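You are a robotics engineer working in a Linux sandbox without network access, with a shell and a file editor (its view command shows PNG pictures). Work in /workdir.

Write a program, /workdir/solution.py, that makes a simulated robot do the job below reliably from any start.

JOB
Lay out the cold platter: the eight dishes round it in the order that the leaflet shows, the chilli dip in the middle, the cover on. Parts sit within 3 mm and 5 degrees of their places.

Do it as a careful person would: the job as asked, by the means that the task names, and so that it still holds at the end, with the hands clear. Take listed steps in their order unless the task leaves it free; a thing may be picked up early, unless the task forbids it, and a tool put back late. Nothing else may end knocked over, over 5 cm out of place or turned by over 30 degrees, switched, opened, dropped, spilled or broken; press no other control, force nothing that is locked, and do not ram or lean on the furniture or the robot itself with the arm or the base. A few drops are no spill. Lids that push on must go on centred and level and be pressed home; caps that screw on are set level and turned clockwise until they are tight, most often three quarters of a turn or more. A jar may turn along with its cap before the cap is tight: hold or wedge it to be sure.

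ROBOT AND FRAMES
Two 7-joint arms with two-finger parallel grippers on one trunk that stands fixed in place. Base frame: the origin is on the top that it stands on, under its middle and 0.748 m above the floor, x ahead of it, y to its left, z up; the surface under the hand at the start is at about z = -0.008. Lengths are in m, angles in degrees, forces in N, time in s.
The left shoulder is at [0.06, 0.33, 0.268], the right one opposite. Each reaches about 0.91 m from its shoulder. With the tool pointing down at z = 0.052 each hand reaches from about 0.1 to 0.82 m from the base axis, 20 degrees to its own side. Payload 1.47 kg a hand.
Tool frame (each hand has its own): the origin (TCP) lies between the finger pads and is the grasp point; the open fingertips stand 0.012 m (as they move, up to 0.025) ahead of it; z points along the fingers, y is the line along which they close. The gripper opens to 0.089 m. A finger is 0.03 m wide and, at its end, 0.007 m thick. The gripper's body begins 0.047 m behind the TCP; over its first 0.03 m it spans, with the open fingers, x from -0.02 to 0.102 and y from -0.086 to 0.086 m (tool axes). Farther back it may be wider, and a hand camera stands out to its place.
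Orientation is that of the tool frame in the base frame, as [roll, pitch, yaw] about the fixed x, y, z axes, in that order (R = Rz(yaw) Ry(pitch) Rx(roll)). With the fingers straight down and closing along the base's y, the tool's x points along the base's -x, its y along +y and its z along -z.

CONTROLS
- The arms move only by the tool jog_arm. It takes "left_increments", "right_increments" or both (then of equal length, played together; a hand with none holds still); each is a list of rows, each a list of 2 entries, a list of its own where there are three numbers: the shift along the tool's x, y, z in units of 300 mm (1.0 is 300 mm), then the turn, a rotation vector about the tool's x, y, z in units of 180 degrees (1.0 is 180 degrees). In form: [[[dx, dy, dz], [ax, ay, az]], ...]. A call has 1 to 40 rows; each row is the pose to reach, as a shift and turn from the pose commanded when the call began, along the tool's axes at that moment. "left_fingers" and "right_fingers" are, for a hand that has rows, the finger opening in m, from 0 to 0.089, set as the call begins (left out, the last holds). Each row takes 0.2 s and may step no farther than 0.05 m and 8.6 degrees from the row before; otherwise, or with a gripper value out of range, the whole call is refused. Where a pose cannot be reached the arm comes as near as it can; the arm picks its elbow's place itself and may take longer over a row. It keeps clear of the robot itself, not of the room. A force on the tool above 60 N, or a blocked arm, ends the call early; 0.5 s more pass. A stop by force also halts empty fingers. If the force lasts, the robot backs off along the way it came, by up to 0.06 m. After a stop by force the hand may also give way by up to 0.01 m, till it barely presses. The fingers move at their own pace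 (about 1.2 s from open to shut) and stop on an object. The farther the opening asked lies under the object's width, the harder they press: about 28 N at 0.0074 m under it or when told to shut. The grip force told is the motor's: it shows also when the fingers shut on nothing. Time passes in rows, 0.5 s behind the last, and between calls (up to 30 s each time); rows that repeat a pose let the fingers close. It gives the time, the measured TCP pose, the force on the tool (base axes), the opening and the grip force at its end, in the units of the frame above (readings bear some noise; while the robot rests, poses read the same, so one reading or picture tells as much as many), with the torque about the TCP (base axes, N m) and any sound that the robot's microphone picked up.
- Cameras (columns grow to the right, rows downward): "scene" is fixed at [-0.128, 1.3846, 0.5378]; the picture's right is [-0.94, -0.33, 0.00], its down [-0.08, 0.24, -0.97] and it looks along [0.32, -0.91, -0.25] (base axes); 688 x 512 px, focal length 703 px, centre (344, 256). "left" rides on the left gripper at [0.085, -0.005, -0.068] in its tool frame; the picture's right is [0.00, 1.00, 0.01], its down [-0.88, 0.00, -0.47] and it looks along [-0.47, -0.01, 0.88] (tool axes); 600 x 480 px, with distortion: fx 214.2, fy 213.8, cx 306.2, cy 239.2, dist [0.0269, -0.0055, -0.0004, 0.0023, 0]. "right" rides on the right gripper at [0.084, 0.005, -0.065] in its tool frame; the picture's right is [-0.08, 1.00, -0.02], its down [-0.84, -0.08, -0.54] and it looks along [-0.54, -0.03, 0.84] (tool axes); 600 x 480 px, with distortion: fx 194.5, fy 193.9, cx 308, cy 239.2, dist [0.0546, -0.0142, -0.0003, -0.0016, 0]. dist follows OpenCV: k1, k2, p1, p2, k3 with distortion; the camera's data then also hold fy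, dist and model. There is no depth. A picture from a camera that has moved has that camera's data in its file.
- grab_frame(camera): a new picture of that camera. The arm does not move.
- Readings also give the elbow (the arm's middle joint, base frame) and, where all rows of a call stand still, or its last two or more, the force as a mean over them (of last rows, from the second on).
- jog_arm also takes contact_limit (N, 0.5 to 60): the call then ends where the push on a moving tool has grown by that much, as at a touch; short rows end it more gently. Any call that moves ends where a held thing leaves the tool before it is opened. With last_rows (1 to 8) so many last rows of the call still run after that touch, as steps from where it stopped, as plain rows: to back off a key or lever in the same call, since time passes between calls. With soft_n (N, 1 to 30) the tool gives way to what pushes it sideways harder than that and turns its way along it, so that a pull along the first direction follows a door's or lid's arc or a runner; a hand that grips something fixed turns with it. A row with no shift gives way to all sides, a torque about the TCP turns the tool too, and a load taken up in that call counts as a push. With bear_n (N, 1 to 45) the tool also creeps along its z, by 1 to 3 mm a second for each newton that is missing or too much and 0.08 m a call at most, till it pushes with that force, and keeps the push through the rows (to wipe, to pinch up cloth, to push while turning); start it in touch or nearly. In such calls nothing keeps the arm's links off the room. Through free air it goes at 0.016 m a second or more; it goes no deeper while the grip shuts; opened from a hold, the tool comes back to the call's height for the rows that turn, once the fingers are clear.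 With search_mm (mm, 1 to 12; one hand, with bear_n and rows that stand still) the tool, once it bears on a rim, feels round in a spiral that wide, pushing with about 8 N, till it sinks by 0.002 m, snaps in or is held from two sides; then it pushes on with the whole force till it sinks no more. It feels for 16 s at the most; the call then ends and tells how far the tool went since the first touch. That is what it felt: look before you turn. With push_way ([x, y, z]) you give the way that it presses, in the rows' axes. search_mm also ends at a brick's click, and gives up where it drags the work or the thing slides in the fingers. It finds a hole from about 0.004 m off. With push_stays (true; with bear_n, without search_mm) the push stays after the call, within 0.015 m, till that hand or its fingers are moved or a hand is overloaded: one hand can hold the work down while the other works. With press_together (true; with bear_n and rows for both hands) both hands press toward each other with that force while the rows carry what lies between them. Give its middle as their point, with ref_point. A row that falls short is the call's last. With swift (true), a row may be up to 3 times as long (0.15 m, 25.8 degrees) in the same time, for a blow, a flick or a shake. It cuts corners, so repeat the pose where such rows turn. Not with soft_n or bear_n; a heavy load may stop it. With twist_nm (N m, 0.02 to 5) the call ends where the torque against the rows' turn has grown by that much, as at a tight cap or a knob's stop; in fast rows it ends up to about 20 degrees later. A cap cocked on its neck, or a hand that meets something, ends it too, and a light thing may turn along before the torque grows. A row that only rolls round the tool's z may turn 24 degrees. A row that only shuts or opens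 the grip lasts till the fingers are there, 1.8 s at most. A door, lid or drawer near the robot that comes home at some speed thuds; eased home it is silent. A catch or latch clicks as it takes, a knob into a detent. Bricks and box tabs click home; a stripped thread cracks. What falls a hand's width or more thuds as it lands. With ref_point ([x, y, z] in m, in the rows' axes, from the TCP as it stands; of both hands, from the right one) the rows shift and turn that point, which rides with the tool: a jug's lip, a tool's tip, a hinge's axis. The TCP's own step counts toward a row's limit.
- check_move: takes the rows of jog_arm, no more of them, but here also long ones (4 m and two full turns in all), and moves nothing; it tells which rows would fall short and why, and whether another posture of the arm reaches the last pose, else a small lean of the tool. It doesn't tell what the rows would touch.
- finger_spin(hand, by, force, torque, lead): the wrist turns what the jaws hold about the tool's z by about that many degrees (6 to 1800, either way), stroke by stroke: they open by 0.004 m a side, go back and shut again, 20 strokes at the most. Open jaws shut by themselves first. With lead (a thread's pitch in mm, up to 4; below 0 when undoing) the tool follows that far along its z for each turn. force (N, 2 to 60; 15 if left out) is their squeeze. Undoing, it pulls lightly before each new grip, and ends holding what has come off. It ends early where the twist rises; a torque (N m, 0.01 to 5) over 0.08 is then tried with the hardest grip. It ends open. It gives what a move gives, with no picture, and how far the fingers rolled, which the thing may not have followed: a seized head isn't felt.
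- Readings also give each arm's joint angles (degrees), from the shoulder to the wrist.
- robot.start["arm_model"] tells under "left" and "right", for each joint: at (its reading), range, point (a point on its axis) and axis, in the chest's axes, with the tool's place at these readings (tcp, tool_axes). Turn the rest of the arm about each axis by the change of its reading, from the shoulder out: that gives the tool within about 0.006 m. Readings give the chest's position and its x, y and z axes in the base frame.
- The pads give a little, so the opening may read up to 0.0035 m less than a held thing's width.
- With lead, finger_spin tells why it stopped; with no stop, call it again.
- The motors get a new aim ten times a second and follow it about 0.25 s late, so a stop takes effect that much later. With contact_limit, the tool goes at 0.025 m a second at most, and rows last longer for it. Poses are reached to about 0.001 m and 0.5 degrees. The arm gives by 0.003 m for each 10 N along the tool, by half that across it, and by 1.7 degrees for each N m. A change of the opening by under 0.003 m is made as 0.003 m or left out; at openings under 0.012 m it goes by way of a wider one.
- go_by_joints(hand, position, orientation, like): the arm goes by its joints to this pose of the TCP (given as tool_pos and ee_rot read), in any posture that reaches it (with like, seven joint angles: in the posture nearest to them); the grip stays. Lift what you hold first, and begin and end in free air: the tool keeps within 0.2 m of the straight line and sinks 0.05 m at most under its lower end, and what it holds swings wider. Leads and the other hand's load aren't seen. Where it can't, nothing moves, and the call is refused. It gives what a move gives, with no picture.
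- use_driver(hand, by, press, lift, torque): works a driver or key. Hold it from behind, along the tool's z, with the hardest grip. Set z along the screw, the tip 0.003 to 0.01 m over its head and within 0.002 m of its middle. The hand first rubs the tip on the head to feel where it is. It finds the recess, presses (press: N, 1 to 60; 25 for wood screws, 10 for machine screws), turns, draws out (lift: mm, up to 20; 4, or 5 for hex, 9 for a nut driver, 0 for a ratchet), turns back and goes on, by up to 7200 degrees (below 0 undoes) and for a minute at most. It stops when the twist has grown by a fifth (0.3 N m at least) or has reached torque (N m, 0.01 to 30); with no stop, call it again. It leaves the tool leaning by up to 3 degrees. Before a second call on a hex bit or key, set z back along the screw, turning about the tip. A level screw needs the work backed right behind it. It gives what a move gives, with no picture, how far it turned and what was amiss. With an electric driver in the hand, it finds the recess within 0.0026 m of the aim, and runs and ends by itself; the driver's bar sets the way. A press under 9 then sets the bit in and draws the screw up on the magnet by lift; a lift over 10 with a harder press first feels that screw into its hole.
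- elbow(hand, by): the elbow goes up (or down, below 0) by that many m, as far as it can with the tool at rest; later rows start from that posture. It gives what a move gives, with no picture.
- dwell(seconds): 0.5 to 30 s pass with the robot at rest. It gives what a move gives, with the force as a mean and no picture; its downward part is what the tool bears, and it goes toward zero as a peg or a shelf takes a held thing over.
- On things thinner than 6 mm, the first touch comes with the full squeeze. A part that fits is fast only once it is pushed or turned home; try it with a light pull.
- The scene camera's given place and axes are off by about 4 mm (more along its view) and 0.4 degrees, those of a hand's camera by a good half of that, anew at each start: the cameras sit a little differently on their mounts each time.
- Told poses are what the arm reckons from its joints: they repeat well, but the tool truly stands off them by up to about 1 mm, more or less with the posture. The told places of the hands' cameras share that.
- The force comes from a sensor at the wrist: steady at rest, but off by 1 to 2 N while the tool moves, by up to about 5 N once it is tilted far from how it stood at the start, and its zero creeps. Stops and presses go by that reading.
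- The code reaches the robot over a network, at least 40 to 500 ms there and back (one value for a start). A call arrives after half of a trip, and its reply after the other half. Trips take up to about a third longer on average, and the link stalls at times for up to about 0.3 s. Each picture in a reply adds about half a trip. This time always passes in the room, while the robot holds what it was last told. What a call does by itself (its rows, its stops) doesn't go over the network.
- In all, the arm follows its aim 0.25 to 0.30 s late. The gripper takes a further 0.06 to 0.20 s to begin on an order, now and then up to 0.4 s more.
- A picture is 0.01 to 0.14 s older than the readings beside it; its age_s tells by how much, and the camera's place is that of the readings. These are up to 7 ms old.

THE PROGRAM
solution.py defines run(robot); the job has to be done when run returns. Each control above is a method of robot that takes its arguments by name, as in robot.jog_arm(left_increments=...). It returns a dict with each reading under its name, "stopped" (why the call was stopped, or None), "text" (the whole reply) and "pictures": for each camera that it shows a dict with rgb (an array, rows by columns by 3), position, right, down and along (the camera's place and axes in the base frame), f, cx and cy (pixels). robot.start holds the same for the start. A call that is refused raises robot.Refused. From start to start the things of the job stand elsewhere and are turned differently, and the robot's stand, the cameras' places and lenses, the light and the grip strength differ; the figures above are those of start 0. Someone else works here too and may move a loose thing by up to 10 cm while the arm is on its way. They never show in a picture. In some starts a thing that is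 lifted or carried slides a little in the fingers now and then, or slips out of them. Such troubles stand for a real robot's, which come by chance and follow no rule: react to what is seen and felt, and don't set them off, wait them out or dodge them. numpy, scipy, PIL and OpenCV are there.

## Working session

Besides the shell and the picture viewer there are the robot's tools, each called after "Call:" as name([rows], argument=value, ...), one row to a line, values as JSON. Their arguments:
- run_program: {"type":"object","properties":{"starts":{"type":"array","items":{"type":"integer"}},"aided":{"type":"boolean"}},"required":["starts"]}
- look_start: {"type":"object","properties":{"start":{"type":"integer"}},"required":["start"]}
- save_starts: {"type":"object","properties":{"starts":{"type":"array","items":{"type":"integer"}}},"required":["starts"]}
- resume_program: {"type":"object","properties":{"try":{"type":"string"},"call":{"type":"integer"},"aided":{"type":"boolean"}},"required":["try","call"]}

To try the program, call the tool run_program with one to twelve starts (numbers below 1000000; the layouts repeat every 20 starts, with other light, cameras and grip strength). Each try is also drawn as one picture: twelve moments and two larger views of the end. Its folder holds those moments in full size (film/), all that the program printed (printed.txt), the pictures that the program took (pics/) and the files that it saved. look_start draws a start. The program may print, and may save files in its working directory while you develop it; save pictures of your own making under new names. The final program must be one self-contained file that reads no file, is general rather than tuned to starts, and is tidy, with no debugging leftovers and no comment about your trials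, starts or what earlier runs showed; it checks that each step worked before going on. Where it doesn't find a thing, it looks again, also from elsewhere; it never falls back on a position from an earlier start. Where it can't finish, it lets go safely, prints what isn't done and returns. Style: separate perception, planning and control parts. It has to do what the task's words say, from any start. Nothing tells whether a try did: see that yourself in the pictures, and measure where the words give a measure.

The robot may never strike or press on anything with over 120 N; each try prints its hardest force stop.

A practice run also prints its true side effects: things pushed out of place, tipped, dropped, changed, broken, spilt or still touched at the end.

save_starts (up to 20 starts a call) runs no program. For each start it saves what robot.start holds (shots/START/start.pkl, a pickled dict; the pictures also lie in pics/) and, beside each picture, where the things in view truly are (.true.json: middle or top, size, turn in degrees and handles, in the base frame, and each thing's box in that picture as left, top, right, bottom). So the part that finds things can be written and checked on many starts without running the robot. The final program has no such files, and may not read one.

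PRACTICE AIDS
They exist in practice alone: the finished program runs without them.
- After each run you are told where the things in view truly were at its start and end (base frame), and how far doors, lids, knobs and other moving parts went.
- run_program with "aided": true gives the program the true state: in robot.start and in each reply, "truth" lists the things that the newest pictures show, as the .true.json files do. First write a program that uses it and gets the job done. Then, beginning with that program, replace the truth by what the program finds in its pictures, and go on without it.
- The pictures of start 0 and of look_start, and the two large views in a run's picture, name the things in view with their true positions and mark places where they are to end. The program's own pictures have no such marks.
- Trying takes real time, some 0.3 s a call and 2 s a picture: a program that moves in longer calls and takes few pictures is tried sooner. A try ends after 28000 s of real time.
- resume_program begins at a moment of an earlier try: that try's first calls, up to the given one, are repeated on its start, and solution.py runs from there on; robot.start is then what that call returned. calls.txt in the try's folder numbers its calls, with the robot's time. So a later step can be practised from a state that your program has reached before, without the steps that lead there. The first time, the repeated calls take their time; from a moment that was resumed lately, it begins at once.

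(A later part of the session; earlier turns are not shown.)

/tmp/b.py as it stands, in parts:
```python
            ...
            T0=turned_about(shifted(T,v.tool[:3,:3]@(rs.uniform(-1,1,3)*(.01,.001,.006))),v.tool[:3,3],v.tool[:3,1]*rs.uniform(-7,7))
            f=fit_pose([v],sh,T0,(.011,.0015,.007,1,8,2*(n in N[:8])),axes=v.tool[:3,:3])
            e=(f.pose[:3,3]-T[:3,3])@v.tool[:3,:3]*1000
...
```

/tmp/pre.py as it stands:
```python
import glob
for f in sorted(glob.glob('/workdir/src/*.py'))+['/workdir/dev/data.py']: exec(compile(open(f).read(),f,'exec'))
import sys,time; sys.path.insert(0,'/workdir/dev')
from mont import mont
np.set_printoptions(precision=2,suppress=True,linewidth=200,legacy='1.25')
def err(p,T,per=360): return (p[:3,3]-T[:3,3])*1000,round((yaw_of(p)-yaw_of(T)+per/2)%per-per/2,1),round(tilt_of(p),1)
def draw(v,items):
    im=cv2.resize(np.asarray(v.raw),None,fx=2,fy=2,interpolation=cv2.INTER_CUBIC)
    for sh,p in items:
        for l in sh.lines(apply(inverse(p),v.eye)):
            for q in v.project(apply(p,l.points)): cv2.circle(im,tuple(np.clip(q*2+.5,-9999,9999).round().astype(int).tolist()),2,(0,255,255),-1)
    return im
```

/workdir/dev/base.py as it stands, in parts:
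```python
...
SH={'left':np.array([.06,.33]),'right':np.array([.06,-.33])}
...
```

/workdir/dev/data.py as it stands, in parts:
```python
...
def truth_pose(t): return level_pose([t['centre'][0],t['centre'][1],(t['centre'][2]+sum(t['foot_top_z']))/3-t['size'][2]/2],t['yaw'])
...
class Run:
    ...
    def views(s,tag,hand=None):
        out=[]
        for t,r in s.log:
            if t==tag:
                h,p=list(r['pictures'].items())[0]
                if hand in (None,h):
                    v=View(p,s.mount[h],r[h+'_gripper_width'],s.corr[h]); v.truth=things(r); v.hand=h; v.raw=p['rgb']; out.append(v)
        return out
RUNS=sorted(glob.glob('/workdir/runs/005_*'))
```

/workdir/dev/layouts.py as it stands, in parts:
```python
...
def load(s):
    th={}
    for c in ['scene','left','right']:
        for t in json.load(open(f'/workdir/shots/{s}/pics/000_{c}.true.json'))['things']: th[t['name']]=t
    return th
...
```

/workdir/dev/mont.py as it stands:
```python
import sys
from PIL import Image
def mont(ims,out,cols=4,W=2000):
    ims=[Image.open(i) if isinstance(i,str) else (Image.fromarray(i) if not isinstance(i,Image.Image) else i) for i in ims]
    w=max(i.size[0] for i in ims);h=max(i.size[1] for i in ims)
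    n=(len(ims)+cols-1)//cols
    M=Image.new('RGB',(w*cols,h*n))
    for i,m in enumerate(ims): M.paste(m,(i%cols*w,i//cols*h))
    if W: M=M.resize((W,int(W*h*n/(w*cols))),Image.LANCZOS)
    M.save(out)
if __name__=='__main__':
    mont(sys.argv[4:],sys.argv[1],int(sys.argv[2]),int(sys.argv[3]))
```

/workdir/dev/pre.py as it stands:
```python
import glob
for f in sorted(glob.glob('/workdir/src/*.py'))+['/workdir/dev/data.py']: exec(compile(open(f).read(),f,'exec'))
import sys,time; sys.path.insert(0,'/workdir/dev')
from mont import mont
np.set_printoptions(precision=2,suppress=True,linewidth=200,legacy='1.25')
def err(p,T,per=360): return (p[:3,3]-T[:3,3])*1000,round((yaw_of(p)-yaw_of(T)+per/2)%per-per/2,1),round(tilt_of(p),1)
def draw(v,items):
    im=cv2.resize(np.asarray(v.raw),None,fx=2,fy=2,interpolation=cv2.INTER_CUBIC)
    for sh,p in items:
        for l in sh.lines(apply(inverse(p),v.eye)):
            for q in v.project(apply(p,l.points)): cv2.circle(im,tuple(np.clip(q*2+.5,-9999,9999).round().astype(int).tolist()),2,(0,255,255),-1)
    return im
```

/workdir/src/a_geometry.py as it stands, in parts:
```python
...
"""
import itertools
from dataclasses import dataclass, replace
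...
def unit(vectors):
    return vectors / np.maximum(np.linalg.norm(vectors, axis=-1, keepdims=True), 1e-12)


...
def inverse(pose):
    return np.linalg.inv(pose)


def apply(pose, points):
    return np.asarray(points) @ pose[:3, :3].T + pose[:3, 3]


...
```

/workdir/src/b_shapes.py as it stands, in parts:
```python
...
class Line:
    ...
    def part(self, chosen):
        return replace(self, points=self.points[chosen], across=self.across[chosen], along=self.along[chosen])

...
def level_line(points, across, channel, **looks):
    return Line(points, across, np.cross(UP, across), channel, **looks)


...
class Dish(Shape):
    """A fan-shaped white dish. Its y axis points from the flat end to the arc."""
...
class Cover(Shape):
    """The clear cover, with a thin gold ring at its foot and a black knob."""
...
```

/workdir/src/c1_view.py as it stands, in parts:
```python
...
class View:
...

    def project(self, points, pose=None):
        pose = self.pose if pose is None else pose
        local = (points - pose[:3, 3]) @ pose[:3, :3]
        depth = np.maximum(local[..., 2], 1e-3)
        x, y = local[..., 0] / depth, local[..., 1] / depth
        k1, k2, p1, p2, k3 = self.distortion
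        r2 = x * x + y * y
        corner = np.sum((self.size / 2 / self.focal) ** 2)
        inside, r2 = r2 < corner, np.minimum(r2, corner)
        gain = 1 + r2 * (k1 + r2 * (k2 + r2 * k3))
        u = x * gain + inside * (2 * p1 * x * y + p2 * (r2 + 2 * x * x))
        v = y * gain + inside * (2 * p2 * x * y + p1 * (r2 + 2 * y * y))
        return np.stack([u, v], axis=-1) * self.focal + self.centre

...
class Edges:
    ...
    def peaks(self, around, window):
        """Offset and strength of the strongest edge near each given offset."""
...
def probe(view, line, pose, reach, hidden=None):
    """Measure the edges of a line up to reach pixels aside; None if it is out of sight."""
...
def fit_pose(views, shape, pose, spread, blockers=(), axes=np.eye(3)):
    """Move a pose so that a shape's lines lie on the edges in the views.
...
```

View /tmp/m.png

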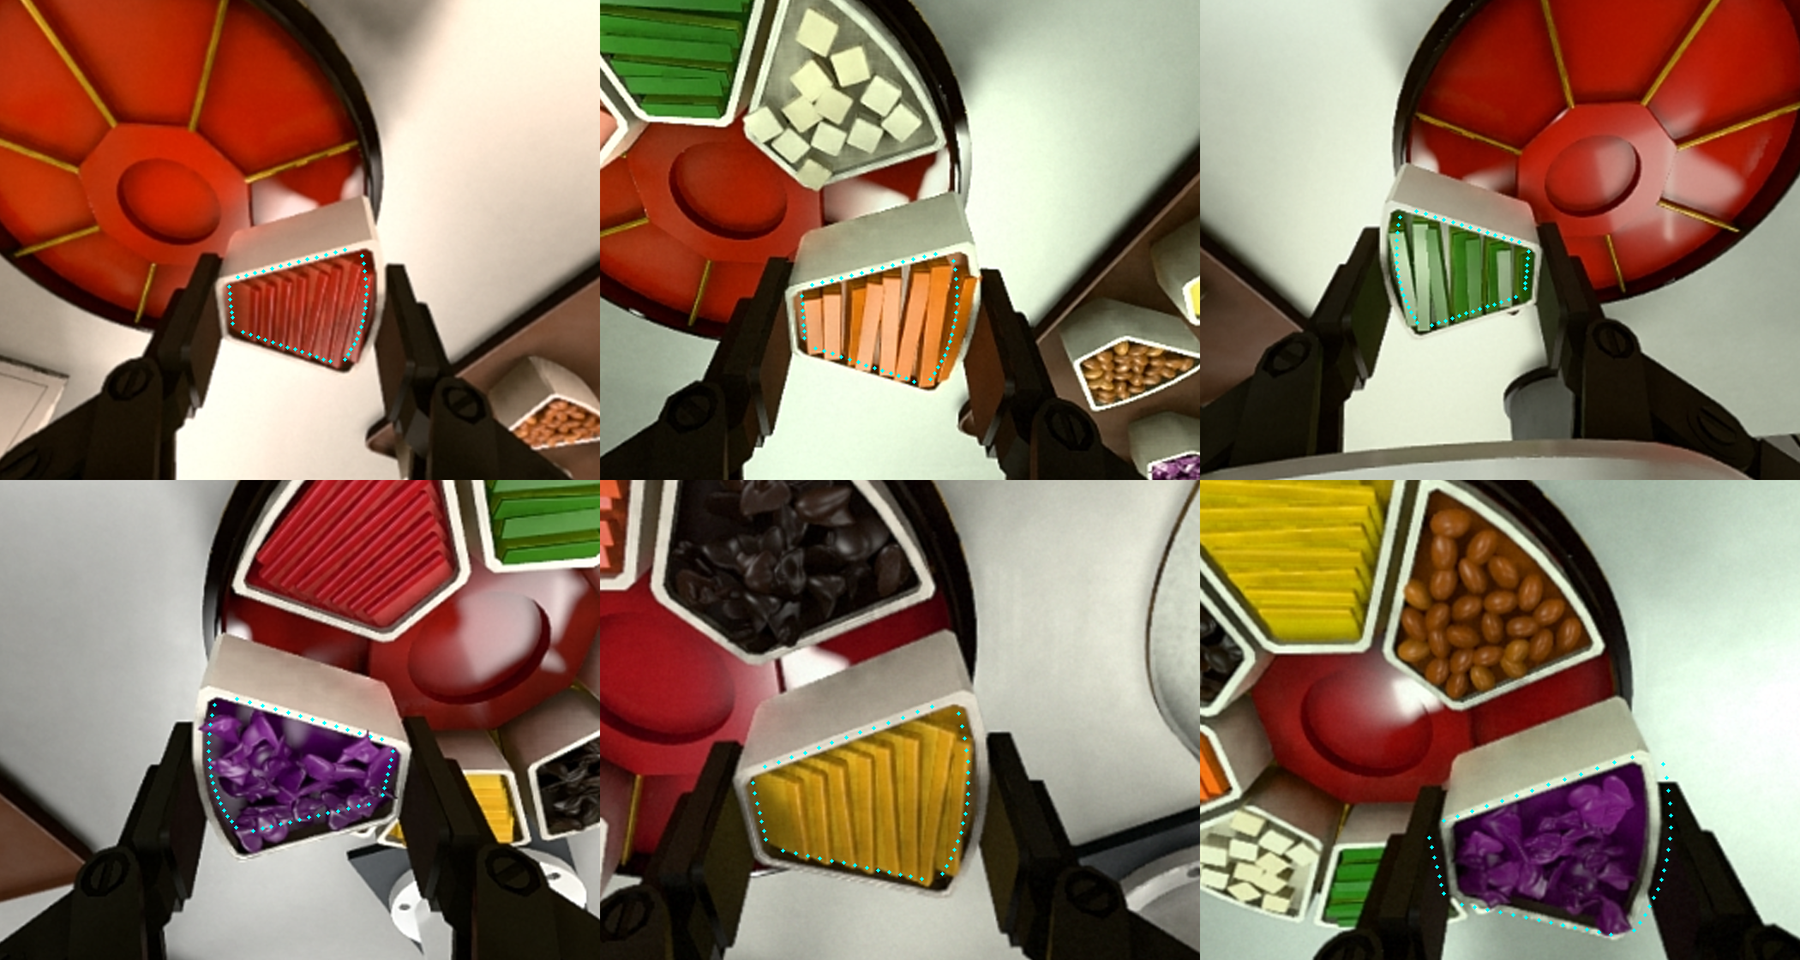

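```bash
cd /workdir && python3 - <<'E'
s=open('/workdir/src/c1_view.py').read()
s=s.replace('''    def project(self, points''','''    def of_held(self):
        """The view as it is for a held piece, which the fingers don't hide."""
        view = copy.copy(self)
        view.gripper = np.zeros_like(self.gripper)
        return view

    def project(self, points''')
open('/workdir/src/c1_view.py','w').write(s)
E
sed -i 's/^import itertools/import copy\nimport itertools/' src/a_geometry.py; sed -i 's/fit_pose(\[v\]/fit_pose([v.of_held()]/' /tmp/b.py; python3 /tmp/b.py
```

```text
[9.5 5.8 5.1 3.2 3.1 2.9 2.7 2.7 2.6 2.6 2.4 2.3 2.2 2.2 2.1 2.1 2.1 2.1 2.1 2.  1.9 1.9 1.9 1.9 1.8 1.8 1.8 1.8 1.7 1.7 1.7 1.7 1.7 1.4 1.4 1.4 1.3 1.3 1.2 1.2 1.2 1.1 1.1 1.1 1.1 1.  1.  0.9 0.8
 0.7 0.7 0.7 0.6 0.6 0.6 0.5 0.5 0.5 0.3 0.2]
[0.57 0.54 0.48 0.59 0.61 0.56 0.57 0.58 0.64 0.59 0.74 0.73 0.64 0.63 0.47 0.6  0.66 0.52 0.71 0.59 0.6  0.68 0.61 0.55 0.75 0.6  0.56 0.75 0.75 0.68 0.6  0.69 0.68 0.66 0.72 0.63 0.56 0.76 0.77
 0.67 0.73 0.68 0.76 0.56 0.74 0.68 0.79 0.6  0.63 0.73 0.66 0.6  0.64 0.77 0.66 0.69 0.68 0.69 0.6  0.78]
('start9', 'tofu dish', array([-9.49, -1.18,  5.98])) 0.57 6.213433891308736
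('start4', 'tofu dish', array([-0.31,  1.85,  5.76])) 0.54 4.100824992344891
('start4', 'carrot dish', array([ 5.1 , -1.07,  0.4 ])) 0.48 5.928531978776733
('start4', 'pickled radish dish', array([ 3.18, -0.9 ,  0.96])) 0.59 4.199142895168772
('start5', 'pickled radish dish', array([-2.58, -0.32,  3.06])) 0.61 0.9676157948491999
('start9', 'pickled radish dish', array([2.87, 0.61, 1.13])) 0.56 4.520574071705331
```

```bash
cd /workdir && cat > /tmp/a.py <<'E'
exec(open('/workdir/dev/pre.py').read())
N=[n+' dish' for n in ['roast pork','cucumber','tofu','carrot','black fungus','pickled radish','peanut','red cabbage']]+['chilli dip pot','platter cover']
from collections import defaultdict
O=defaultdict(list)
for d in RUNS:
    R=Run(d); SH=dict(zip(N,[Dish(R.scale)]*8+[Pot(R.scale),Cover(R.scale)]))
    for tag in ('hover','carry'):
      for v in R.views(tag):
        n=min((n for n in N if n in v.truth),key=lambda n:np.linalg.norm(apply(truth_pose(v.truth[n]),SH[n].top)-v.tool[:3,3])); T=truth_pose(v.truth[n]); sh=SH[n]
        if n==N[9] or v.truth[n]['tilt']>0: continue
        f=fit_pose([v.of_held()],sh,T,(.002,.002,.002,0,0,1*(n in N[:8])))
        eye=apply(inverse(f.pose),v.eye)
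        l=level_line(sh.outline,sh.rim.across,'white'); l=l.part(np.sum(unit(eye-l.points)*l.across,1)>.25)
        e=probe(v,l,f.pose,10)
        if e is None: continue
        off,ht=e.peaks(0,9); k=np.sum((v.project(apply(f.pose,l.points+.001*l.across))-v.project(apply(f.pose,l.points)))[:len(off)]*e.normals,1)
        O[tag,n in N[:8]].append(np.median(off/k))
for k,o in O.items(): print(k,np.percentile(o,[10,50,90]))
E
python3 /tmp/a.py; grep -h -A1 "platter cover" runs/005_*/printed.txt | grep grip; grep -h "placed" runs/005_start{4,9}/printed.txt | tr '\n' ' '; python3 -c "
exec(open('/workdir/dev/pre.py').read())
print([round(pickle.load(open(d+'/cal.pkl','rb'))[1],3) for d in RUNS])"
```

```text
('hover', True) [-3.82 -1.25 -1.12]
('hover', False) [-3.71 -3.27 -3.14]
('carry', True) [-1.74 -1.49 -1.16]
('carry', False) [-3.92 -3.7  -3.3 ]
   grip 0.0264 0.024 28.0
   grip 0.0264 0.024 20.0
   grip 0.0245 0.024 28.3
   grip 0.0244 0.024 23.8
   grip 0.0264 0.024 28.1
   grip 0.0244 0.024 27.8
   grip 0.0276 0.024 27.9
   grip 0.0268 0.024 28.1
   placed [0.4 0.6] 0.0 0 8.7    placed [-0.4 -0.4] 0.0 0 8.7    placed [0.2 0.8] 0.0 0 8.7    placed [ 0.6 -0.6] 0.0 0 8.7    placed [-0.2 -0.2] 0.0 0 8.7    placed [-0.6  0.4] 0.0 0 8.7    placed [0.8 0.2] 0.0 0 8.7    placed [-1.  0.]  0 8.7    placed [0. 0.]  0 8.7    placed [0.  0.2] -1.0 0 8.7    placed [0.2 0.6] 0.0 0 8.7    placed [ 0.2 -0. ] 0.0 0 8.7    placed [ 0.6 -0.2] 0.0 0 8.7    placed [-0.   0.8] 0.0 0 8.7    placed [-0.2  0.4] 0.0 0 8.7    placed [0.8 1. ] 0.0 0 8.7    placed [-0.6  0.2] 0.0 0 8.7    placed [0. 0.]  0 8.7    placed [1. 0.]  0 8.7 [1.022, 1.022, 0.939, 0.939, 1.031, 0.948, 1.067, 1.031]
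```

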